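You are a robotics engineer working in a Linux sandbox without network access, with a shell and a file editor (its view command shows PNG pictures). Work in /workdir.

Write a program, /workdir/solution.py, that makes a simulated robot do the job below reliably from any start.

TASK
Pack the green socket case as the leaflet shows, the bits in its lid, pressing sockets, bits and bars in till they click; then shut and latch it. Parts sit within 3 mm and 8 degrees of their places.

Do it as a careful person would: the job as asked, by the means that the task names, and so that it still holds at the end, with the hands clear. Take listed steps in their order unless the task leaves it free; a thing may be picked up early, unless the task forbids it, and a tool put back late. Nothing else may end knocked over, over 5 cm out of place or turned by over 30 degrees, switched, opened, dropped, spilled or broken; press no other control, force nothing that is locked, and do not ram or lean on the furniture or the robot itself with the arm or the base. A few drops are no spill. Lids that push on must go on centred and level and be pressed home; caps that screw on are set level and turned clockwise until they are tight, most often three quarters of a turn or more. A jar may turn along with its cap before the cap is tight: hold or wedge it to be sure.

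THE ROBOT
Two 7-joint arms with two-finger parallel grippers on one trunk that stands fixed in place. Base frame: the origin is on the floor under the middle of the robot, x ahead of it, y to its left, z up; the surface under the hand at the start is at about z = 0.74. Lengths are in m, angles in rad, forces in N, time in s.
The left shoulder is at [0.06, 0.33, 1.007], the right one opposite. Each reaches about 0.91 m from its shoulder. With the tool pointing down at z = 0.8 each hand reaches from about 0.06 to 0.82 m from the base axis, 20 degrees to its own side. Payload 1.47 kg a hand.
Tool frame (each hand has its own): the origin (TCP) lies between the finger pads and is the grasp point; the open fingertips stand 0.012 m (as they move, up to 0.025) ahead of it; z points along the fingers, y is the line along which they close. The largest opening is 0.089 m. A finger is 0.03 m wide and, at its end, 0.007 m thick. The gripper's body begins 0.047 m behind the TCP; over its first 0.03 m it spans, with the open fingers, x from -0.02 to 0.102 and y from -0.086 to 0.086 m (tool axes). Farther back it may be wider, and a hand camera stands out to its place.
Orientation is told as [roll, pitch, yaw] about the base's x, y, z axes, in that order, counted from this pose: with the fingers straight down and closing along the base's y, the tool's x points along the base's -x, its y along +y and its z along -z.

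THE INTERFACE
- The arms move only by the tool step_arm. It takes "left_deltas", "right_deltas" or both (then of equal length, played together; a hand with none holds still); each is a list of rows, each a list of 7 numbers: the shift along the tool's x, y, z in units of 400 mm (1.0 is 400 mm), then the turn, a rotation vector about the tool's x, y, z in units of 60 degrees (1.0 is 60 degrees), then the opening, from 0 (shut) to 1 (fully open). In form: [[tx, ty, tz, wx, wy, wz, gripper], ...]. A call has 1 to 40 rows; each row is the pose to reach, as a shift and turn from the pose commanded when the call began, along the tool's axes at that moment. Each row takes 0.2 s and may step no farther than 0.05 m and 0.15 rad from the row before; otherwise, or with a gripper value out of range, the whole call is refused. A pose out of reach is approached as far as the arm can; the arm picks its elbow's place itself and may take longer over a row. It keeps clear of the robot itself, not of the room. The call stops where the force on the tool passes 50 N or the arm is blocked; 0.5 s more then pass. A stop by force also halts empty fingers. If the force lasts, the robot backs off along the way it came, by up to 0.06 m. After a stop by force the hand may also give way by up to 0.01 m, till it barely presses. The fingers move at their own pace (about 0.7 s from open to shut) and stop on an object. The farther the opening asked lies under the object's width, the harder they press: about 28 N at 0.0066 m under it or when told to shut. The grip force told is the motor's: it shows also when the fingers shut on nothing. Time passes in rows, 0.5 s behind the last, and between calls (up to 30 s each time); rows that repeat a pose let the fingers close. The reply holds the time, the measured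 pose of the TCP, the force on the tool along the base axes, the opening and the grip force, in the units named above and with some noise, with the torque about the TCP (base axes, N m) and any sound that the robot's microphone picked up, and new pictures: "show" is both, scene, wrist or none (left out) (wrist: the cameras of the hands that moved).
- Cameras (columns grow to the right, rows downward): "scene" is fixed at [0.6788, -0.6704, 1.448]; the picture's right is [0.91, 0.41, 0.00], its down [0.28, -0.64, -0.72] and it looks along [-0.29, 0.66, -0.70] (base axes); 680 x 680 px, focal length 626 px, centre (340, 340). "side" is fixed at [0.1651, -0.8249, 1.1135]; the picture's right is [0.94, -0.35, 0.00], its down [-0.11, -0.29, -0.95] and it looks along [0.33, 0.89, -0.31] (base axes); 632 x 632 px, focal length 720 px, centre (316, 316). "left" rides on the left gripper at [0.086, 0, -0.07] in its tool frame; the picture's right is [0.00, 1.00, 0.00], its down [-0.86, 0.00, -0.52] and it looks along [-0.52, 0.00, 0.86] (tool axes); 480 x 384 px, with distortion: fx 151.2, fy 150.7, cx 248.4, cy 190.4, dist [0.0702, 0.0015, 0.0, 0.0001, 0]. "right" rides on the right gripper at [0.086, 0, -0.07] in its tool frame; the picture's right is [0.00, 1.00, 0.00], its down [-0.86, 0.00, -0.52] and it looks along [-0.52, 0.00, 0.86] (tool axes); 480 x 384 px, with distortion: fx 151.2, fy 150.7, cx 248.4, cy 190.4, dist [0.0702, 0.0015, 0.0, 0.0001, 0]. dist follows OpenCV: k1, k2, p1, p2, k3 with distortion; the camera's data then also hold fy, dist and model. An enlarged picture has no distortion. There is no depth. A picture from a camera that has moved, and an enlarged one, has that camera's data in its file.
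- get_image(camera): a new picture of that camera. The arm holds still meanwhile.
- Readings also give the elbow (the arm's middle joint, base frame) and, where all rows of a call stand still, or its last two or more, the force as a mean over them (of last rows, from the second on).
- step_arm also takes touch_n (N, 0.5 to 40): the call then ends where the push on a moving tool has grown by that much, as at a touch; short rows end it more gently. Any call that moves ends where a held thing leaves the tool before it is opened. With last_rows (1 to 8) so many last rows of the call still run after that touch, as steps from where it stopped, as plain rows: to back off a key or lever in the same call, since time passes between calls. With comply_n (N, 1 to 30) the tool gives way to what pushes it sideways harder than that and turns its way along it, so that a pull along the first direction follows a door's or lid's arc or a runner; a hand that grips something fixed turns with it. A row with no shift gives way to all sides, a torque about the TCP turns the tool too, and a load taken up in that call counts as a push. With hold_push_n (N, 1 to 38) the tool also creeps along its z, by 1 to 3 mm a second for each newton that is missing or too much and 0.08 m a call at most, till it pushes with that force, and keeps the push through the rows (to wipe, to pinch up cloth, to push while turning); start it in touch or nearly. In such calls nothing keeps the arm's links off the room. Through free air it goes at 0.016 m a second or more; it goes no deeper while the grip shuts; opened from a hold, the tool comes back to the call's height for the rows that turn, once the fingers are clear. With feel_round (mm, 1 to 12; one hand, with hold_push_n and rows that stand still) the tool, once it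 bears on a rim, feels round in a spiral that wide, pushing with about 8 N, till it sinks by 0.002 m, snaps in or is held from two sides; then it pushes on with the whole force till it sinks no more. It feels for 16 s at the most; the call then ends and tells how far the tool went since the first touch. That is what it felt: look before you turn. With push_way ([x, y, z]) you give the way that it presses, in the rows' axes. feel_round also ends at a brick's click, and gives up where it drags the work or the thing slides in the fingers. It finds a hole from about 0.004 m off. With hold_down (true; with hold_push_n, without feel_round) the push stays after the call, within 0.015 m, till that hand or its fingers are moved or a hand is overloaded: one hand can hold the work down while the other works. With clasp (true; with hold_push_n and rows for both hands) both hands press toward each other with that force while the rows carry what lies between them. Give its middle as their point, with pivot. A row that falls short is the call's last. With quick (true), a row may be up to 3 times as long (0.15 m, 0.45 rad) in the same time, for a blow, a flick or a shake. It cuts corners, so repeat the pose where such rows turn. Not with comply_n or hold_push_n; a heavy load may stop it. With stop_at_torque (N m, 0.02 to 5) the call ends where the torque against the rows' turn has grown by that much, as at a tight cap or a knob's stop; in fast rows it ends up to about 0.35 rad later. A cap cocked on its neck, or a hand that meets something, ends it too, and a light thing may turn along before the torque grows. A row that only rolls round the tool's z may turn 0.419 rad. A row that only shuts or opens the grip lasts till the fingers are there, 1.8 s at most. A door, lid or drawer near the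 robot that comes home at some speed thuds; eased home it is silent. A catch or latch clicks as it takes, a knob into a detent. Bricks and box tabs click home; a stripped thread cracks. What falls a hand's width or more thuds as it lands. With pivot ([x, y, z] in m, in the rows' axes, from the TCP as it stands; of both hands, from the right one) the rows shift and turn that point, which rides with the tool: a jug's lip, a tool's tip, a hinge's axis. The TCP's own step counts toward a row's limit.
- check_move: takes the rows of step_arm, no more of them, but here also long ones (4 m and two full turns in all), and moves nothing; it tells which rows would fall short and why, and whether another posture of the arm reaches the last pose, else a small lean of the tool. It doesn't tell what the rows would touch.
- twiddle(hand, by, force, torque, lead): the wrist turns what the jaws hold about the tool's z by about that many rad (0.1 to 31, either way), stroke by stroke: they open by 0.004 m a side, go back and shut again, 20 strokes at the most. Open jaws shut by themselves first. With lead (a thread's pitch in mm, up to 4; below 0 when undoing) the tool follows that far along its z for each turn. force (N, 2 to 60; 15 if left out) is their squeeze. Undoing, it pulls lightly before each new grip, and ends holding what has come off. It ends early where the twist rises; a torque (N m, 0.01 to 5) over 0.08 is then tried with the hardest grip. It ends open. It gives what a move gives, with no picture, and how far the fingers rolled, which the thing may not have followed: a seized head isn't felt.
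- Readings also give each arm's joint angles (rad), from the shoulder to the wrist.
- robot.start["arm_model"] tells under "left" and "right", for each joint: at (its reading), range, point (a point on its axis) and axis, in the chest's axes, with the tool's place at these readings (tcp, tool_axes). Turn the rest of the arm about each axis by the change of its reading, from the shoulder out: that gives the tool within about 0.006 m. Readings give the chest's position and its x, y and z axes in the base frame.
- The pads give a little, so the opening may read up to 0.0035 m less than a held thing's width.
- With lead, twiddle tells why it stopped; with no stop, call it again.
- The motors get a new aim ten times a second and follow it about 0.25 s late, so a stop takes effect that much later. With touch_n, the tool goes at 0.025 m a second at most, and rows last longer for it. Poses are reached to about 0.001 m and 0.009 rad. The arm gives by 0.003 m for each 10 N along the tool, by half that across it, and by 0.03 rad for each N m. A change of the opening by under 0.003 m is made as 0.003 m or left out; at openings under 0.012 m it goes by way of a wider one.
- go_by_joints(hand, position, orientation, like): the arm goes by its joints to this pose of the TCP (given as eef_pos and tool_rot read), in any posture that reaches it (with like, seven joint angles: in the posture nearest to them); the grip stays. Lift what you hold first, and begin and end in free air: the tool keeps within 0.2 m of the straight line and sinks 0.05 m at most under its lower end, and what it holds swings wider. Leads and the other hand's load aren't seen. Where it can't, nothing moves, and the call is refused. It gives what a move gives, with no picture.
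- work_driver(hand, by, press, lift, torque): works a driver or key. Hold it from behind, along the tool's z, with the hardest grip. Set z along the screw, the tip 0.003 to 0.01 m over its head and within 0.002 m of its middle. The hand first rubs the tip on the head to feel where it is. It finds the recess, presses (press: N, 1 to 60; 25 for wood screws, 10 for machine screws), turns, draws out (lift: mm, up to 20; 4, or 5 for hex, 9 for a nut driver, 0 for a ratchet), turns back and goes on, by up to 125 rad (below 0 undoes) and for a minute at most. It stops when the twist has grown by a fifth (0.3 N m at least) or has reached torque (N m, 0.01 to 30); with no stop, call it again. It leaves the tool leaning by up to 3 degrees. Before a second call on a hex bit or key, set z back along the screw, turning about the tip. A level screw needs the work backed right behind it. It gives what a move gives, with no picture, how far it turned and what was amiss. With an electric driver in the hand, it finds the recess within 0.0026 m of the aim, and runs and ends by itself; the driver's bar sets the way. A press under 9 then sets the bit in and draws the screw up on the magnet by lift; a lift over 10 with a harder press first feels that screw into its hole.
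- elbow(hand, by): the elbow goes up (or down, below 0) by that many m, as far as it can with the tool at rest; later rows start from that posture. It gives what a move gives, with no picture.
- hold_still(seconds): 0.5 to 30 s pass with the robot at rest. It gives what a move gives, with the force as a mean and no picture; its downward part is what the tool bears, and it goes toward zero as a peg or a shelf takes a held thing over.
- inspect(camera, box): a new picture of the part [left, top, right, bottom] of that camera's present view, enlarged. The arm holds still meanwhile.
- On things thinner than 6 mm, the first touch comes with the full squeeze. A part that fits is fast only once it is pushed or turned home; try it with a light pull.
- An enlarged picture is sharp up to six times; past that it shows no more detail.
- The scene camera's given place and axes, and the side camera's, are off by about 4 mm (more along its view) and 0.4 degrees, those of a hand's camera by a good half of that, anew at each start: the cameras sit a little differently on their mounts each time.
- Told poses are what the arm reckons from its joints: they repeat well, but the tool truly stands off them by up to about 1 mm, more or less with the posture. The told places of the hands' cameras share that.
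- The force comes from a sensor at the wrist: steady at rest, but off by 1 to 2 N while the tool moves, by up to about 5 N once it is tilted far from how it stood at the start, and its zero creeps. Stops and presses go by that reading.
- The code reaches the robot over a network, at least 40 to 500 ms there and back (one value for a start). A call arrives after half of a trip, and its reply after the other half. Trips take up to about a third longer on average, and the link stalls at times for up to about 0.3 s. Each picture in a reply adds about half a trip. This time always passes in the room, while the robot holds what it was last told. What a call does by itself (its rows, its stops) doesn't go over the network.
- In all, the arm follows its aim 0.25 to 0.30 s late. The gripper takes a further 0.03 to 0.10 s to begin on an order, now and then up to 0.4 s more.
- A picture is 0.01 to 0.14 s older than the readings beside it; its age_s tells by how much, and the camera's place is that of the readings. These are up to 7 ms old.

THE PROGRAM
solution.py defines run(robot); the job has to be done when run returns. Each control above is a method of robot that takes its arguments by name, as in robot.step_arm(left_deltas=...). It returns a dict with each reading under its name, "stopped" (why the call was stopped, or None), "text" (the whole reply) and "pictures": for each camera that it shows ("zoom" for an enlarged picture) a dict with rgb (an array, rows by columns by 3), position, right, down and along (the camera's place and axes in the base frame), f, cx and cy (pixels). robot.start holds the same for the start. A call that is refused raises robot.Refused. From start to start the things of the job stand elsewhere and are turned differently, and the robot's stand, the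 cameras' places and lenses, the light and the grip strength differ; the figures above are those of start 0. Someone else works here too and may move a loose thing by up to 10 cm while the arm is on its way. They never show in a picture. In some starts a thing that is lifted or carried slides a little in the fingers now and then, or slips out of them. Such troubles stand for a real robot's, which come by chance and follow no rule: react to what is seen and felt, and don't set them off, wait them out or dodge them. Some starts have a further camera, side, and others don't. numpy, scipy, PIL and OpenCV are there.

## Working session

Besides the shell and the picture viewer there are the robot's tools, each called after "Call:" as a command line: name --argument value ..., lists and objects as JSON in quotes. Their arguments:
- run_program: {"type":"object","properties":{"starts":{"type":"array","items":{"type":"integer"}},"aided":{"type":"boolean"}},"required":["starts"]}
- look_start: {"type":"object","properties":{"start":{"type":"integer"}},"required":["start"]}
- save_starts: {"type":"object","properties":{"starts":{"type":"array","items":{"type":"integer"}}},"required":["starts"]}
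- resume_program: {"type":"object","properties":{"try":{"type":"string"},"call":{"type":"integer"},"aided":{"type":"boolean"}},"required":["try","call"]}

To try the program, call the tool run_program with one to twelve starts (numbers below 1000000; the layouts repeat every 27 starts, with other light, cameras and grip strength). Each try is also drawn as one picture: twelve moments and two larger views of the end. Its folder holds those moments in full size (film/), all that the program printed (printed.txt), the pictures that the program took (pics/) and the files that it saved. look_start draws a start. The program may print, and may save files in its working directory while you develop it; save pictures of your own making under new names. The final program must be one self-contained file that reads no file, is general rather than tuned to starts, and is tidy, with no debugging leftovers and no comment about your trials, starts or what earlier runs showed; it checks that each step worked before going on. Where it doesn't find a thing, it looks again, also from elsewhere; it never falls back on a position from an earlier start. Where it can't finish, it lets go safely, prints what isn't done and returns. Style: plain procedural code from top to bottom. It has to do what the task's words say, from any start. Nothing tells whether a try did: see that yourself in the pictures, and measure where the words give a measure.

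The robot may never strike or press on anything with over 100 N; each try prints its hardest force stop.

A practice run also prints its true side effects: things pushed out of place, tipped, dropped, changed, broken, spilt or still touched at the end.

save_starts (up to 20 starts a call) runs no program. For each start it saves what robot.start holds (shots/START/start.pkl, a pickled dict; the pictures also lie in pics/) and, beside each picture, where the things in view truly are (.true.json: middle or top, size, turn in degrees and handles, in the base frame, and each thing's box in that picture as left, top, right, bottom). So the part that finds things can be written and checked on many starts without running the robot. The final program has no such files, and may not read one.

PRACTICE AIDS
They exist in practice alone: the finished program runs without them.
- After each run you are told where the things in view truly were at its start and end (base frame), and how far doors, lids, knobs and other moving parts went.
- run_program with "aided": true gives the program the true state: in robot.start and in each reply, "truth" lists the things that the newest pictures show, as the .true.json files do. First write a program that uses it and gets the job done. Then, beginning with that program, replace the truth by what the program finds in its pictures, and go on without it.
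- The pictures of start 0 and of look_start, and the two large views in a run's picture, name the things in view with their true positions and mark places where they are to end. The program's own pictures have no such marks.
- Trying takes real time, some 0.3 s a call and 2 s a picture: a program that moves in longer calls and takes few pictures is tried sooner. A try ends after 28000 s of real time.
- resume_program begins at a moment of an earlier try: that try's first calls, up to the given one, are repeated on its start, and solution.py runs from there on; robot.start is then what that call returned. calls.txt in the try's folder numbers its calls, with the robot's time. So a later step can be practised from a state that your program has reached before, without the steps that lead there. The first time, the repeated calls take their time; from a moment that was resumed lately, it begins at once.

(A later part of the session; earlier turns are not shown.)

```bash
cd /workdir && cat src/50_clear.py src/60_planning.py
```

```text
# ---------------------------------------------------------------- keeping clear

TRAVEL_HEIGHT = TABLE + 0.095


def gripper_balls(opening):
    """The gripper as balls: x, y, z and radius in the tool's frame."""
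    tip, half = tip_reach(opening) / MM, opening / MM / 2
    outline = [(x, tip) for x in range(-12, 13, 6)] + [(x, tip - back) for x in (-16, 16) for back in (3, 11, 20, 30)]
    balls = [(x, half + y, z, 0) for x, z in outline for y in (0, 6.2)]
    balls += [(x, half + 13, tip - back, 0) for x in (-8, 0, 8) for back in (9, 19, 30)]
    balls += [(0, half + 18, tip - 48, 15), (0, 36 + 0.72 * half, -45, 20), (4, 25, -75, 32), (88, 10, -80, 15),
              (100, 10, -84, 15)]
    balls += [(x, -y, z, radius) for x, y, z, radius in balls]
    balls += [(0, 0, -125, 50), (-40, 0, -100, 22), (55, 0, -105, 18), (0, 0, -185, 50), (0, 0, -250, 65)]
    return np.array(balls) * MM


def part_balls(part, hold):
    radius = part["width"] / 2
    end = part["length"] / 2 - 0.7 * radius
    axis = np.linspace((-end, 0, 0), (end, 0, 0), int(end / 0.006) + 2)
    return np.hstack([apply(hold, axis), np.full((len(axis), 1), radius)])


def block(pose, low, high, is_round=False):
    """A box, or a cylinder along x, between two corners in mm."""
    low, high = np.multiply(low, MM), np.multiply(high, MM)
    return inverse(pose @ shift(*(low + high) / 2)), (high - low) / 2, is_round


def room_blocks(job):
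    room = job["room"]
    blocks = [block(shift(room["wall"], 0, TABLE), (0, -2000, 0), (300, 2000, 2000))]
    if room["leaflet"]:
        foot = shift(*room["leaflet"], TABLE)
        blocks.append(block(foot @ turn(y=15 * DEG), (-3, -600, -50), (200, 8, 380)))
    for hand in HANDS:
        shoulder = apply(job[hand]["chest"], job[hand]["model"]["point"][0])
        blocks.append(block(shift(*shoulder[:2], TABLE), (-70, -70, 0), (70, 70, 200)))
    return blocks


def case_blocks(case):
    """The latch flap, the walls and floors, the pegs, and the clips for bars, ratchet and bits."""
    boxes = [((232, -23, 0), (263, 23, 36)), ((232, -95, 0), (239, 95, 27)), ((-79, -23, 0), (-75, 23, 16)),
             ((-75, -136, 0), (-69, 136, 27)), ((69, -136, 0), (87, 136, 29)), ((225, -136, 0), (232, 136, 27)),
             ((-75, 130, 0), (232, 136, 27)), ((-75, -136, 0), (232, -130, 27)), ((-75, -136, 0), (232, 136, 4)),
             ((-66, 61, 0), (-28, 99, 14)), ((-61, -97.5, 0), (-33, -87.5, 19))]
    boxes += [((42.5, y - 4.5, 0), (51.5, y + 4.5, 14)) for y in PEGS]
    boxes += [((-14, y - 5, 0), (8, y + 5, 19)) for y in (112.5, -9, -55, -100.5)]
    boxes += [((127, y - 12, 0), (139, y + 12, 20)) for y in BIT_CLIPS]
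    return [block(case, low, high) for low, high in boxes]


def part_blocks(parts):
    halves = [np.array([part["length"], part["width"], part["width"]]) / MM / 2 for part in parts]
    return [block(part["pose"], -half, half, True) for part, half in zip(parts, halves) if part["pose"] is not None]


def obstacles(job, without=None):
    others = [part for part in job["parts"] if part is not without]
    return room_blocks(job) + case_blocks(job["case"]) + part_blocks(others)


def distance_to(blocks, points):
    nearest = np.full(points.shape[:-1], 1.0)
    for to_block, half, is_round in blocks:
        local = np.abs(apply(to_block, points))
        if is_round:
            local[..., 1], local[..., 2] = np.hypot(local[..., 1], local[..., 2]), 0
        outside = local - half
        nearest = np.minimum(nearest, norm(np.maximum(outside, 0)) + np.minimum(outside.max(-1), 0))
    return nearest


def clearance(blocks, poses, balls):
    """For each tool pose, the least room round the balls. The table's height is well known, so its room counts more."""
    points = balls[:, :3] @ poses[:, :3, :3].transpose(0, 2, 1) + poses[:, None, :3, 3]
    over_table = 4 * (points[..., 2] - balls[:, 3] - TABLE)
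    return np.minimum(distance_to(blocks, points) - balls[:, 3], over_table).min(1)


def raised(poses, height=TRAVEL_HEIGHT):
    poses = np.array(poses)
    poses[..., 2, 3] = np.maximum(poses[..., 2, 3], height)
    return poses


def reach(job, hand, poses):
    """The joints' slack at the poses and at travel height over them."""
    joints, error, _ = easy_postures(job[hand], np.concatenate([poses, raised(poses)]))
    return slack(job[hand], joints, error).reshape(2, -1).min(0)


def strain(room, joint_slack, least_room):
    """The cost of poses with that much room and slack."""
    cost = 0.25 * np.maximum(6 - room / MM, 0) ** 1.5 + 25 * np.maximum(0.45 - joint_slack, 0) ** 2
    return np.where((room > least_room) & (joint_slack > 0.05), cost, np.inf)


def first_easy(job, hand, options):
    """Of several groups of tool poses in free air, the first with room and reach to spare, or else the easiest."""
    blocks, balls = room_blocks(job), gripper_balls(job[hand]["opening"])
    return max(np.array(options),
               key=lambda tools: min(10 * clearance(blocks, tools, balls).min(), reach(job, hand, tools).min(), 0.2))


def route(job, hand, goal, balls):
    """Rows from where the hand is to the goal, at travel height and clear of the wall and the leaflet."""
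    arm = job[hand]
    start, end = raised(arm["aim"]), raised(goal)
    drawn_in = [shift(min(job["room"]["wall"] - 0.33 - pose[0, 3], 0)) @ pose for pose in (start, end)]
    roomy = [moved_to(pose, (0.42, 0.22 * side_of(hand), pose[2, 3] + 0.03)) for pose in (start, end)]
    options = []
    for (a, b), winding in itertools.product([(start, end), drawn_in, roomy], (0, 1, -1)):
        stages = [(arm["aim"], start, 0), (start, a, 0), (a, b, winding), (b, end, 0)]
        rows = [row for one, other, turns in stages if max(gap(one, other)) > 1e-4
                for row in line(one, other, 0.03, turns)] or [end]
        joints, error, _ = easy_postures(arm, np.array(rows))
        wrist = np.abs(np.diff([arm["joints"][6], *joints[:, 6]])).max()
        merit = min(slack(arm, joints, error).min(), 10 * clearance(room_blocks(job), np.array(rows), balls).min())
        options.append((merit - (wrist > 3), rows))
        if options[-1][0] > 0.05:
            break
    return max(options, key=lambda option: option[0])[1]


def swing(job, hand, goal):
    """Take the empty hand over the goal by its joints, into an easy posture, if the way is free."""
    arm = job[hand]
    height = TRAVEL_HEIGHT + 0.03
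    goal = raised(goal, height)
    joints = easy_postures(arm, goal[None])[0][0]
    if gap(arm["aim"], goal)[0] < 0.15 and np.abs(joints - arm["joints"])[:6].max() < 0.5:
        return
    if arm["aim"][2, 3] < height:
        play(job, hand, line(arm["aim"], raised(arm["aim"], height)))
    way = forward(arm, np.linspace(arm["joints"], joints, 16))[0]
    if "room" in job and clearance(room_blocks(job), way, gripper_balls(arm["opening"])).min() < 0.015:
        return
    angles = Rotation.from_matrix((goal @ DOWN)[:3, :3]).as_euler("xyz")
    try:
        reply = job["robot"].go_by_joints(hand=hand, position=goal[:3, 3].tolist(), orientation=angles.tolist(),
                                          like=joints.tolist())
    except job["robot"].Refused as refusal:
        log("refused", refusal)  #dev
        return
    note_readings(job, reply)
    listen(job, reply)
    arm["aim"] = arm["pose"] if reply["stopped"] else goal
    log_move(job, hand, reply, 0, {})  #dev


def follow(job, hand, poses, opening=None):
    stopped = play(job, hand, poses, opening)
    if stopped:
        raise Setback(f"the {hand} hand was stopped: {stopped}")


def glide(job, hand, goal, opening=None, pace=0.03):
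    """A straight move through free air."""
    follow(job, hand, line(job[hand]["aim"], goal, pace), opening)


def travel(job, hand, goal, opening=None):
    """Bring the hand, and what it holds, to travel height over the goal."""
    arm = job[hand]
    balls = gripper_balls(arm["opening"])
    if arm["part"]:
        balls = np.vstack([balls, part_balls(arm["part"], arm["hold"])])
    else:
        swing(job, hand, goal)
    arm["parked"] = False
    follow(job, hand, route(job, hand, goal, balls), opening)


def settle(job, hand, goal):
    """Go to the goal and take out what the arm stands off it."""
    arm = job[hand]
    glide(job, hand, goal, pace=0.015)
    for _ in range(3):
        if norm((goal - arm["pose"])[:2, 3]) < 0.7 * MM:
            break
        arm["aim"] = moved_to(goal, (0.6 * goal + 0.4 * arm["pose"])[:3, 3])
        glide(job, hand, goal)


def feel(job, hand, goal, force):
    """Go slowly toward the goal; tells whether something was touched."""
    return bool(play(job, hand, line(job[hand]["aim"], goal, 0.003), touch_n=force))


def side_of(hand):
    return 1 if hand == "left" else -1


def other(hand):
    return HANDS[1 - HANDS.index(hand)]


def hand_by(job, pose):
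    """The hand on the side where the pose lies, with the other one out of the way."""
    hand = "left" if pose[1, 3] > 0 else "right"
    park(job, other(hand))
    return hand


def park(job, hand):
    if not job[hand]["parked"]:
        goal = tool_pose((0.3, 0.5 * side_of(hand), TABLE + 0.29), 2.3 * side_of(hand))
        fly(job, hand, goal)
        job[hand]["parked"] = True


def fly(job, hand, goal, opening=None):
    """Bring the empty hand to a pose high over the table."""
    if "room" in job:
        travel(job, hand, goal, opening)
    else:
        swing(job, hand, goal)
        glide(job, hand, goal, opening)
    job[hand]["parked"] = False


# ---------------------------------------------------------------- choosing grips and stops on the way

def skew(a, b):
    """The angle between the axes of two poses of a part."""
    return np.arccos(np.clip(a[:3, 0] @ b[:3, 0], -1, 1))


def carried(tool, part_pose, goal):
    """The tool's pose after the least turn and the shift that bring the part from its pose to the goal."""
    axis = unit(np.cross(part_pose[:3, 0], goal[:3, 0]))
    return shift(*goal[:3, 3]) @ turn(*axis * skew(part_pose, goal)) @ shift(*-part_pose[:3, 3]) @ tool


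def turns_needed(part, pose):
    """How often the part has to be tipped by a quarter turn till it stands or lies as in its seat."""
    return round(abs(part["seat"][2, 0] - np.sign(pose[2, 0]) * is_upright(pose)))


def grip_styles(part, pose):
    """Ways to take the part: yaws, roll and lean, where on the part (along, up) and on the pad (x, behind the tip),
    the width between the pads, and a cost, which is 0 for the grip that can seat it. In mm and degrees."""
    kind, width, length, both_ways = part["kind"], part["width"] / MM, part["length"] / MM, (0, 180)
    if is_upright(pose):
        thin_end_up = {"bit": [(-7, width), (11, 7)], "bar": [(8, 12)]} if pose[2, 0] > 0 else {}
        return [(range(0, 360, 15), 0, lean, 0, up, x, back - (kind == "bar"), across, cost)
                for up, across in thin_end_up.get(kind, [(length / 2 - 9, width)]) for lean, x, back, cost in
                [(0, 0, 1, 0.1 * turns_needed(part, pose)), (25, -4, 3, 0.5), (-25, 4, 3, 0.5),
                 (55, 6.5, 3.5, 1), (-35, -8.5, 3.5, 1)]]
    if kind == "ratchet":
        return [(both_ways, roll, lean, along, -4, x, 4 if roll else 6.5, 13, cost) for roll, lean, along, x, cost in
                [(0, 0, -10, 0, 0), (0, 0, -30, 0, 1), (0, 25, -14, -8, 1), (0, -25, -14, 8, 1),
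                 (12, 0, -10, 0, 1.2), (-12, 0, -10, 0, 1.2)]]
    if kind == "bar":
        width, places = 12, (-6, -25, 15) if length > 100 else (5,)
    else:
        places = (1.5, -9, -20, -28) if kind == "bit" else (0, 6, -6, 12, -12, 20, -20)
    styles = [(both_ways, roll, 0, along, 0, 0, 3.5 if roll else 5 - (kind == "bar"), width,
               0 if kind != "socket" and along == places[0] and not roll else 0.1 + abs(along) / 30 + abs(roll) / 12)
              for along in places for roll in (0, 11, -11)]
    places = {"socket": (0, 6, -6), "bit": (-10, -17), "bar": places}[kind]
    styles += [(both_ways, roll, lean, along, 0, x, 3.5 - (kind == "bar") - bool(roll), width, 0.3 + abs(roll) / 8)
               for along in places for roll in (0, 11, -11)
               for lean, x in [(20, -7), (-20, 7), (35, -7), (-35, 6.5), (55, -8.5)]]
    if length < 80:
        styles += [((90, 270), 0, lean, 0, 0, x, back, length, 1.5) for lean, x, back in
                   [(0, 0, 5), (0, 10, 5), (0, -10, 5), (25, -10, 4), (-25, 10, 4), (45, -10, 4)]]
    if kind == "socket":
        styles += [((90, 270), 0, 0, 0, 0, x, 5, length, 2) for x in (15, -15)]
    if kind == "bit":
        styles += [((yaw,), 0, 0, 12, 0, x, 3, 7, 1.5) for yaw, x in [(0, 11), (180, -11)]]
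    if is_aloft(part, pose):
        styles += [(yaws, roll, lean, along, up, x, back, width, cost + up / 4)
                   for yaws, roll, lean, along, _, x, back, width, cost in styles
                   for up in ((3, 6) if kind == "socket" and yaws != both_ways else (back - 2,)) if up > 1]
    return styles


def usable_grips(job, part, pose, least_room):
    """The grips on the part at that pose for which there is room and reach, the easiest first."""
    axis = UP if is_upright(pose) else pose[:3, 0]
    level = shift(*pose[:3, 3]) @ (np.eye(4) if axis is UP else turn(z=heading(axis)) @ turn(y=-np.arcsin(axis[2])))
    grips = []
    for yaws, roll, lean, along, up, x, back, width, cost in grip_styles(part, pose):
        pad = shift(-x * MM, 0, back * MM - tip_reach(width * MM))
        grips += [{"tool": level @ tool_pose((along * MM, 0, up * MM), yaw * DEG, (roll * DEG, 0)) @ turn(y=lean * DEG) @ pad,
                   "width": width * MM, "seats": cost == 0, "tips": abs(lean) > 30 and not roll, "cost": cost}
                  for yaw in yaws]
    tools, widths = np.array([grip["tool"] for grip in grips]), np.array([grip["width"] for grip in grips])
    blocks, margins, room = obstacles(job, part), (6 * MM, 2.5 * MM), np.zeros((2, len(grips)))
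    for width, (i, margin) in itertools.product(set(widths), enumerate(margins)):
        room[i, widths == width] = np.minimum(clearance(blocks, tools[widths == width], gripper_balls(width + 2 * margin)), margin)
    failures = [sum(gap(tool, failed)[0] < 0.006 and gap(tool, failed)[1] < 0.3 for failed in part["failed grips"])
                for tool in tools]
    askew = np.abs(tools[:, :3, 1] @ pose[:3, 0]) * is_upright(pose)
    usable = []
    for hand in HANDS:
        costs = strain(room.max(0), reach(job, hand, tools), least_room) + 1.5 * np.square(failures) + 10 * askew
        usable += [{**grip, "hand": hand, "opening": grip["width"] + 2 * margins[rooms.argmax()], "room": rooms.max(),
                    "cost": grip["cost"] + cost} for grip, rooms, cost in zip(grips, room.T, costs) if cost < 12]
    return sorted(usable, key=lambda grip: grip["cost"])


def seating_tools(job, part, tool, pose):
    """The tool poses with which a part, taken at that pose, may go into its seat."""
    seat, yaw = job["case"] @ part["seat"], heading(job["case"][:, 0])
    if part["kind"] == "socket":
        turns = [turn(z=yaw + way * 90 * DEG - yaw_and_lean(tool)[0]) for way in (1, -1)]
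    else:
        turns = [turn(z=heading(seat[:, 0]) - heading(pose[:, 0]))]
    return [carried(change @ tool, change @ pose, seat) for change in turns]


def free_spots(job, part, pose):
    """Places on the cloth where the part can be put down, the handiest first."""
    low, high = job["room"]["cloth"]
    points = GRID[::8, ::8].reshape(-1, 3) + 0.01 * UP
    points = points[np.all((points > low + (0.05, 0.03, -1)) & (points < high - (0.03, 0.03, -1)), axis=1)]
    room = distance_to(obstacles(job, part), points)
    way = norm(points - pose[:3, 3]) + 1.5 * norm(points - (job["case"] @ part["seat"])[:3, 3])
    chosen = []
    for i in np.argsort(way - 6 * np.minimum(room, 0.07)):
        if room[i] > 0.03 and all(norm(points[i] - point) > 0.055 for point in chosen):
            chosen.append(points[i])
    return chosen[:16]


def ways_to_put_down(job, part, pose, grips, least_room):
    """Grips together with a pose of the tool that puts the part down elsewhere, the easiest first."""
    blocks, places, ways = obstacles(job, part), free_spots(job, part, pose), []
    for hand, tip in itertools.product(HANDS, (0, 90, -90) if turns_needed(part, pose) else (0,)):
        fitting = 0
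        for grip in grips:
            if grip["hand"] != hand or (tip and not grip["tips"]) or fitting == 2 or not places:
                continue
            tipping = turn(*grip["tool"][:3, 1] * tip * DEG)
            tool, tipped = tipping @ grip["tool"], tipping @ pose
            rest = turn(z=heading(tipped[:, 0])) @ part["rest"]
            if is_upright(tipped):
                rest = shift(z=part["length"] / 2) @ turn(y=-np.sign(tipped[2, 0]) * 90 * DEG)
            tool, balls = carried(tool, tipped, rest), gripper_balls(grip["opening"])
            topples = rest[2, 0] < -0.7 and part["kind"] != "socket"
            no_gain = tip and turns_needed(part, rest) >= turns_needed(part, pose)
            if topples or no_gain or clearance([], shift(z=TABLE)[None] @ tool, balls)[0] < 0.003:
                continue
            fitting += 1
            moves = np.array([shift(*place[:2], TABLE) @ turn(z=yaw * DEG) for place in places for yaw in range(0, 360, 30)])
            room = np.minimum(clearance(blocks, moves @ tool, balls),
                              clearance(blocks, shift(z=0.008) @ moves @ rest, part_balls(part, np.eye(4))) - 0.008)
            costs = strain(room, reach(job, hand, moves @ tool), max(least_room, 0.002))
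            costs += 0.06 * (np.arange(len(moves)) // 12) + 0.15 * norm(rotation_vector(moves))
            ways += [{**grip, "goal": move @ tool, "rest": move @ rest, "cost": grip["cost"] + cost}
                     for move, cost in zip(moves, costs) if cost < 12]
    return sorted(ways, key=lambda way: way["cost"])


def best_way(job, part, pose, stops, least_room):
    """The first move of the easiest way to seat the part with that many stops on the table, or None."""
    grips = usable_grips(job, part, pose, least_room) if stops >= turns_needed(part, pose) else []
    if stops == 0:
        ways = []
        for hand in HANDS:
            direct = [{**grip, "goal": goal, "rest": None} for grip in grips if grip["seats"] and grip["hand"] == hand
                      for goal in seating_tools(job, part, grip["tool"], pose)]
            if direct:
                costs = strain(np.ones(1), reach(job, hand, np.array([way["goal"] for way in direct])), 0)
                ways += [{**way, "cost": way["cost"] + cost + 0.15 * gap(way["tool"], way["goal"])[1]}
                         for way, cost in zip(direct, costs) if cost < 12]
        return min(ways, key=lambda way: way["cost"], default=None)
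    best, tried = None, []
    for way in ways_to_put_down(job, part, pose, grips, least_room):
        if len(tried) > 40 or (best and way["cost"] + 3 * stops + 0.6 > best["cost"]):
            break
        rest = way["rest"]
        if turns_needed(part, rest) >= stops:
            continue
        if all(gap(rest, before)[0] > 0.01 or skew(rest, before) > 1.2 for before in tried):
            tried.append(rest)
            onward = best_way(job, part, rest, stops - 1, least_room)
            if onward and (not best or way["cost"] + onward["cost"] + 3 < best["cost"]):
                best = {**way, "cost": way["cost"] + onward["cost"] + 3}
            tried += [rest] * (0 if stops == 1 else 8 if not onward else 20)
    return best


def next_move(job, part):
    """The grip, the hand and the goal of the part's next move."""
    for least_room in (0.7 * MM, -2.5 * MM):
        best = None
        for stops in range(4):
            if best and best["cost"] < 3 * stops + 0.8:
                break
            way = best_way(job, part, part["pose"], stops, least_room)
            if way and (not best or way["cost"] < best["cost"]):
                best = way
        if best:
            return best
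    raise Setback(f"there is no way to take the {part['name']}")
```

```bash
cd /workdir && for i in $(seq 1 56); do [ -f /tmp/bash_jobs.1000/bd7b6d88639c/rc ] && break; sleep 10; done; cat tmp/a0.txt; echo; cat tmp/a1.txt
```

```text
142/d0463 25s ['19 mm socket 724 0.49', 'long bar 387 0.63']
144/d0307 40s ['short bar 247 0.66']
144/d0761 24s ['short bar 246 0.65']
150/d0040 24s ['short bar 30 0.66']
152/d0812 56s ['white bit 495 0.66']
158/d0044 40s ['purple bit 13 0.75']
158/d0220 41s ['purple bit 14 0.72']
158/d0354 50s ['purple bit 14 0.78']
158/d0646 30s ['purple bit 14 0.71']
160/d0852 9s ['white bit 518 0.68']
164/d0249 45s ['14 mm socket 82 0.52']

147/d0125 42s ['10 mm socket 464 0.62']
147/d0332 51s ['short bar 543 0.53']
149/d0040 43s ['15 mm socket 479 0.45']
149/d0082 39s ['15 mm socket 489 0.48']
154/d0574 76s ['13 mm socket 78 0.64']
154/d1390 12s ['14 mm socket 318 0.46']
154/d1441 17s ['14 mm socket 92 0.50']
159/d0043 54s ['10 mm socket 587 0.49', '15 mm socket 654 0.44']
159/d0097 55s ['10 mm socket 516 0.52', '15 mm socket 664 0.54']
159/d0365 37s ['15 mm socket 409 0.48']
161/d0046 33s ['11 mm socket 14 0.65']
167/d0043 59s ['long bar 313 0.68']
167/d0108 82s ['10 mm socket 464 0.55', 'short bar 263 0.72']
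167/d0395 50s ['14 mm socket 12 0.59', 'long bar 338 0.68']
```

```bash
cd /workdir && cat src/40_things.py; cat dev/sv.py; cat dev/tr.py
```

```text
# ---------------------------------------------------------------- the things of the job, in mm
# A part's x runs along it: toward a socket's hexagon, a bit's or bar's tip, the ratchet's handle.
# The case's origin is on the table under the middle of its tray, with x toward the hinge.

SOCKETS = [(10, "red", 17), (11, "orange", 18), (12, "yellow", 18.5), (13, "green", 19),
           (14, "blue", 20.5), (15, "purple", 22), (17, "pink", 24), (19, "white", 26)]
BITS = ["red", "orange", "yellow", "green", "blue", "purple", "white"]
PEGS = [110.1, 79.85, 49.3, 18.4, -12.55, -43.9, -75.4, -107.2]
BIT_CLIPS = [105, 70, 35, 0, -35, -70, -105]


def band(x0, x1, radius, colour):
    rims = [hoop(x0, radius, 2), hoop(x1, radius, 2)]
    if colour == "white":
        return np.vstack([*rims, hoop((x0 + x1) / 2, radius, 2, colour),
                          *[flanks(x0, x1, 0.6 * radius, -2, stray, 4) for stray in ("cloth", "shell")]])
    inside = [hoop(x, radius, 1.5, colour, count=12) for x in (x0 + 1, (x0 + x1) / 2, x1 - 1)]
    beside = [hoop(x, radius, -1.5, colour, count=12) for x in (x0 - 1.2, x1 + 1.2)]
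    return np.vstack([*rims, *inside, *beside, flanks(x0, x1, radius + 1.2, -2, colour, 4)])


def socket_model(size, colour, radius):
    return np.vstack([flanks(-14, 14, radius, 3), band(-3, 10.7, radius, colour),
                      hoop(-14.3, radius, 1), hoop(14.3, radius, 1),
                      hoop(-15, radius - 0.6, 1, face=-1), hoop(15, radius - 0.6, 1.5, face=1),
                      hoop(-15, 3, 0.5, "dark", -1, 6), hoop(-15, 5.2, 0.7, face=-1),
                      hoop(15, 0.53 * size, 0.7, face=1), hoop(15, radius - 1.5, -2, "cloth", 1, 12)])


def bit_model(colour):
    return np.vstack([flanks(-24, 0, 8.6, 3), band(-16, -1, 8.6, colour), hoop(-24.3, 8.5, 1.5),
                      hoop(-25, 7.9, 0.5, face=-1), hoop(-25, 3, 0.3, "dark", -1, 6),
                      flanks(7, 13, 3.6, 0.7, count=3), flanks(15, 22, 2.7, 0.7, count=3),
                      flanks(8, 23, 1, 1.5, "dark", 5), flanks(12, 23, 7, -0.7, "dark", 3)])


def bar_model(length):
    end = length / 2
    outline = [flanks(1 - end, 18 - end, 8.5, 2.5), flanks(21 - end, 23 - end, 7.2, 0.5, count=2),
               flanks(27 - end, -5, 5.7, end / 60), flanks(-3, 11, 6, 0.5, count=4),
               flanks(14, end - 13, 5.7, end / 50), flanks(end - 9, end - 1, 4.9, 0.8, count=3)]
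    crosswise = [hoop(0.5 - end, 8.4, 2.5), hoop(-end, 7.9, 0.5, face=-1), hoop(-end, 3, 0.3, "dark", -1, 6),
                 hoop(25.2 - end, 5.7, 1.5), hoop(-4, 5.9, 1), hoop(12, 5.9, 1.2), hoop(end - 11.7, 5.6, 2),
                 hoop(end - 0.3, 4.9, 2)]
    not_there = [*[flanks(-end, end, 1.5, -2, stray) for stray in ("dark", "cloth", "shell")],
                 flanks(end + 7, end + 18, 5.7, -1, count=4), flanks(-end - 18, -end - 7, 5.7, -1, count=4)]
    return np.vstack(outline + crosswise + not_there)


def ratchet_model():
    handle = np.vstack([flanks(22, 92, 9.7, 2, count=10), flanks(22, 92, 5, 1, "dark"), hoop(14.5, 10.4, 2, "red"),
                        hoop(11.4, 10.4, 1.5), hoop(17.9, 10.4, 1.5)])
    handle[:, 2] -= 3.3 * MM
    return np.vstack([handle, circle((-85.5, 0, 3), 15.7, 1.5), circle((-85.5, 0, 3.5), 11.7, 2),
                      marks(ring((-85.5, 0, 3.5), 9.5), 1, "dark"),
                      *[stroke((-55, y, -1), (8, y, -1), 0.7, 10) for y in (-5.7, 5.7)]])


def model_in_case(part):
    """The part against the case's dark floor, where its bare metal stands out and its dark stretches don't."""
    model, radius, end = part["model"], part["width"] / MM / 2, part["length"] / MM / 2
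    shown = model[:, 10] != LAYERS.index("dark")
    if part["kind"] == "bar":
        bare = [flanks(2 - end, end - 2, 2, 6, "chrome", 12), flanks(2 - end, 16 - end, 6.5, 1.5, "chrome", 4)]
    elif part["kind"] == "ratchet":
        bare = [flanks(-70, 8, 1.5, 5, "chrome", 12)]
    else:
        places, front = ((-12, -9, -6, 12.7), 15) if part["kind"] == "socket" else ((-23, -20.5, -18), 1)
        bare = [hoop(x, radius, 5 / len(places), "chrome", count=12) for x in places]
        bare += [hoop(-end, radius - 2, 1.25, "chrome", -1, 12), hoop(front, radius - 1.5, 1.25, "chrome", 1, 12)]
        shown &= model[:, 0] < (front + 13) * MM
    return np.vstack([model[shown], *bare])


def seat_marks(part):
    """What shows at a part's place in the case: the part itself, or what is printed there."""
    x, y, _ = part["seat"][:3, 3] / MM
    end, half = part["length"] / MM / 2, part["width"] / MM / 2
    if part["seated"]:
        return placed(part["model"][part["model"][:, 11] > 0], part["seat"], 0.04 if part["kind"] == "bit" else 0.2)
    if part["kind"] == "socket":
        return np.vstack([circle((x, y, 5), half + 1.6, 1.5), marks(ring((x, y, 5), half - 0.5, 6), 0.7, part["colour"])])
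    if part["kind"] == "bit":
        return frame(157, 181, y - 3.7, y + 3.7, 5, 0.7, 2)
    stretches = [(6.2, 55, -15), (10.2, -23, -80)] if part["kind"] == "ratchet" else [(5.7, y + end - 26, y - end + 30)]
    rows = [stroke((x + side, y0, 5), (x + side, y1, 5), 0.5) for half, y0, y1 in stretches for side in (half, -half)]
    return np.vstack([*rows, stroke((x - 4, y - end, 5), (x + 4, y - end, 5), 0.3, 2)])


def case_model(parts):
    rows = [patch(np.linspace(-55, 215, 10), (-133, 133), 27, 1, "shell"),
            patch((-72, 72, 84, 228), np.linspace(-110, 110, 6), 27, 1, "shell"), *map(seat_marks, parts)]
    for y, colour in zip(BIT_CLIPS, BITS):
        rows += [frame(99.7, 119.7, y - 15, y + 15, 5, 1.5), patch((101.5, 118), (y - 10, y + 10), 5, 0.7, colour)]
    for side, (inset, z) in itertools.product((1, -1), [(1.1, 27), (9.5, 5)]):
        x, y = 78 + side * (153 - inset), side * (136 - inset)
        rows += [stroke((middle - 50, y, z), (middle + 50, y, z), 0.4, 6, (0, -side, 0)) for middle in (0, 156)]
        if x < 0 or z == 5:
            rows += [stroke((x, -110, z), (x, 110, z), 0.8, 12, (-side, 0, 0.3))]
    return np.vstack(rows)


def shut_case_model():
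    """The green top of the lid and its yellow and black label."""
    return np.vstack([frame(-34, 38, -75, 75, 54.5, 8, 10), stroke((-8, -70, 54.5), (-8, 70, 54.5), 2, 10),
                      patch((-5, 35), np.linspace(-71, 71, 6), 54.5, 1.5, "yellow"),
                      patch(np.linspace(-60, 60, 5), (-120, -80, 80, 120), 54, 2, "shell")])


def finger_model(opening):
    tip, rows = tip_reach(opening) / MM, []
    for side in (1, -1):
        pad, plate, back = side * (opening / MM / 2 + np.array([0, 2, 6.2]))
        rows += [stroke((-15, pad, tip - 30), (-15, pad, tip - 6), 1, 10),
                 stroke((-10, pad, tip - 1), (10, pad, tip - 1), 1, 10),
                 stroke((16, back, tip - 16), (16, back, tip - 5), 1, 10),
                 stroke((15, plate, tip - 1.4), (15, back, tip - 1.4), 0.7)]
    return np.vstack(rows)


def new_part(name, kind, colour, model, length, width, rest, seat, facing, slope=0.0):
    """rest and slope tell how it lies on the table, seat and facing how it sits in the case."""
    return {"name": name, "kind": kind, "colour": colour, "model": model, "length": length * MM, "width": width * MM,
            "rest": shift(z=rest * MM) @ turn(y=slope * DEG), "seat": shift(*np.multiply(seat, MM)) @ facing,
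            "pose": None, "score": 0, "last at": None, "seated": False, "failed grips": [], "not at": []}


def leaflet_parts():
    """The parts in the order in which the leaflet packs them."""
    upright, rightward = turn(y=-90 * DEG), turn(z=-90 * DEG)
    parts = [new_part(f"{size} mm socket", "socket", colour, socket_model(size, colour, width / 2),
                      30, width, width / 2, (47, y, 20), upright) for (size, colour, width), y in zip(SOCKETS, PEGS)]
    parts += [new_part("long bar", "bar", "white", bar_model(150), 150, 17, 7.25, (-3, 47, 16), rightward, 1.3),
              new_part("short bar", "bar", "white", bar_model(75), 75, 17, 7.45, (-3, -82.1, 16), rightward, 3.5),
              new_part("ratchet", "ratchet", "red", ratchet_model(), 203, 26, 13, (-47, -6, 19), rightward)]
    return parts + [new_part(f"{colour} bit", "bit", colour, bit_model(colour), 50, 17.3, 8.6, (156, y, 17), np.eye(4))
                    for colour, y in zip(BITS, BIT_CLIPS)]


def box_corners(low, high):
    return np.array(list(itertools.product(*zip(low, high)))) * MM


def finger_solids(view):
    """The fingers that stand in a view, by their corners."""
    tip, half = tip_reach(view["width"]) / MM, view["width"] / MM / 2
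    boxes = [box_corners((-17, half - 1, tip - 45), (17, half + 7.5, tip + 1)),
             box_corners((-9, half, tip - 60), (9, half + 15, tip - 6))]
    return [apply(view["tool"], corners * (1, side, 1)) for corners in boxes for side in (1, -1)]


def part_solid(part, pose, margin=1.5):
    """The corners of a prism round the part."""
    spokes = np.roll(ring(0, part["width"] / 2 + margin * MM), 1, axis=1)
    end = np.array([part["length"] / 2 + margin * MM, 0, 0])
    return apply(pose, np.vstack([spokes - end, spokes + end]))


def known_solids(job):
    return [part_solid(part, part["pose"], 5) for part in job["parts"] if part["pose"] is not None]


def off_case(case, point):
    """How far the point lies outside the open case; below 0 if inside."""
    x, y, _ = apply(inverse(case), point)
    return max(abs(x - 0.078) - 0.153, abs(y) - 0.136)


def is_upright(pose):
    return abs(pose[2, 0]) > 0.7


def is_aloft(part, pose):
    """Whether the part at that pose is off the table: in the case, or leaning on it."""
    return pose[2, 3] > TABLE + (part["length"] / 2 if is_upright(pose) else part["rest"][2, 3]) + 0.1 * MM


def may_hide(case, view, point):
    """Whether the case can stand between the camera and a point beside it."""
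    x, y, _ = apply(inverse(case), [view["camera"][:3, 3], point]).T
    return not (x.max() < -0.075 or x.min() > 0.266 or y.max() < -0.136 or y.min() > 0.136)


def case_solids(case):
    """The open case, the tabs on its lid and its latch flap, by their corners."""
    boxes = [((-76, -137, 0), (234, 137, 28)), ((234, -96, 10), (240, 96, 28)), ((234, -25, 20), (266, 25, 34))]
    return [apply(case, box_corners(low, high)) for low, high in boxes]


def case_walls(case):
    across = [((x0, -139, 0), (x1, 139, 29)) for x0, x1 in [(-78, -63), (63, 93), (219, 240)]]
    ends = [((-78, y, 0), (234, y + 15, 29)) for y in (-139, 124)]
    return [apply(case, box_corners(low, high)) for low, high in across + ends]
"""sv.py RUN:call:name ... : found pose and later sighted pose in the survey"""
import sys,time; sys.path.insert(0,'/workdir/dev')
from tr import *
sol.log=lambda *a: 0
ims=[]; real=sol.match_parts; seen=[]
def spy(job,views,parts,places,least):
    seen.extend(places if len(parts) and parts[-1]['colour']=='white' else []); real(job,views,parts,places,least)
sol.match_parts=spy
for a in sys.argv[1:]:
    run,c,name=a.split(':'); f=sorted(glob.glob(f'/workdir/runs/*{run}/d{int(c):04d}_survey.pkl'))[-1]; seen.clear()
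    d,V=views_in(f); job=job_before(f)
    if 'room' not in job: job['room']=find_room(V[:24])
    for p in job['parts']: p.setdefault('last at',None); p['not at']=[]
    place_case(job,find_case(job,V[:24])); find_parts(job,V); p=next(p for p in job['parts'] if name in p['name'])
    s=next(e['pose'] for e in (pickle.load(open(g,'rb')) for g in sorted(glob.glob(os.path.dirname(f)+'/d*_sight.pkl')) if g>f) if e['name']==p['name'] and e['score']>.52)
    for tag,q in (('found',p['pose']),('later',s)):
        if q is None: q=s
        r=[(fit_on_table(job,g,p,colour_spot(p,q)),g) for g in views_of(V,q[:3,3],p['length']/2)[:2]]; (pose,sc),g=max(r,key=lambda x:x[0][1])
        v=min(g,key=lambda v:norm(project(v,q[None,:3,3])[0][0]-(240,192)))
        ims.append(overlay(v,[(p['model'],pose)],215,pad=40,text='%s %s %.2f d%d'%(run+':'+c,tag,sc,min([norm((x-q[:3,3])[:2]) for x in seen]+[1])*1000)))
save('/workdir/tmp/s1.png',mont(ims,6,215))
import sys; sys.path.insert(0,'/workdir/dev')
from vis import *
WORD={v:k for k,v in NUM.items()}
def tname(T,part,i):
    key=WORD[i]+' ' if part['kind']=='socket' else part['colour'] if part['kind']=='bit' else part['name']
    return next((n for n in T if (n.startswith(key) or (part['kind']=='ratchet' and 'ratchet' in n)) and (part['kind']!='bit' or 'bit' in n) and 'case' not in n),None)
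def job_before(f):
    run=os.path.dirname(f); n=int(os.path.basename(f)[1:5])
    return state([k for k in sorted(glob.glob(run+'/k*.pkl')) if int(os.path.basename(k)[1:5])<=n][-1])
def job_after(f):
    run=os.path.dirname(f); n=int(os.path.basename(f)[1:5])
    K=[k for k in sorted(glob.glob(run+'/k*.pkl')) if int(os.path.basename(k)[1:5])>=n]
    return state(K[0]) if K else None
```

```bash
cd /workdir && for i in $(seq 1 40); do [ -f /tmp/bash_jobs.1000/bd7b6d88639c/rc ] && break; sleep 10; done; tail -n +12 tmp/a0.txt; echo; tail -n +15 tmp/a1.txt
```

```text
171/d0046 69s ['12 mm socket 496 0.50']
217/d0157 40s ['19 mm socket 346 0.49']
```

```bash
cd /workdir && timeout 560 python3 dev/sv.py 147:125:"10 mm" 149:40:"15 mm" 159:43:"10 mm" 159:43:"15 mm" 167:108:"10 mm" 167:108:"short bar" 167:43:"long bar" 144:307:"short bar" 147:332:"short bar"
```

```text
(no output)
```

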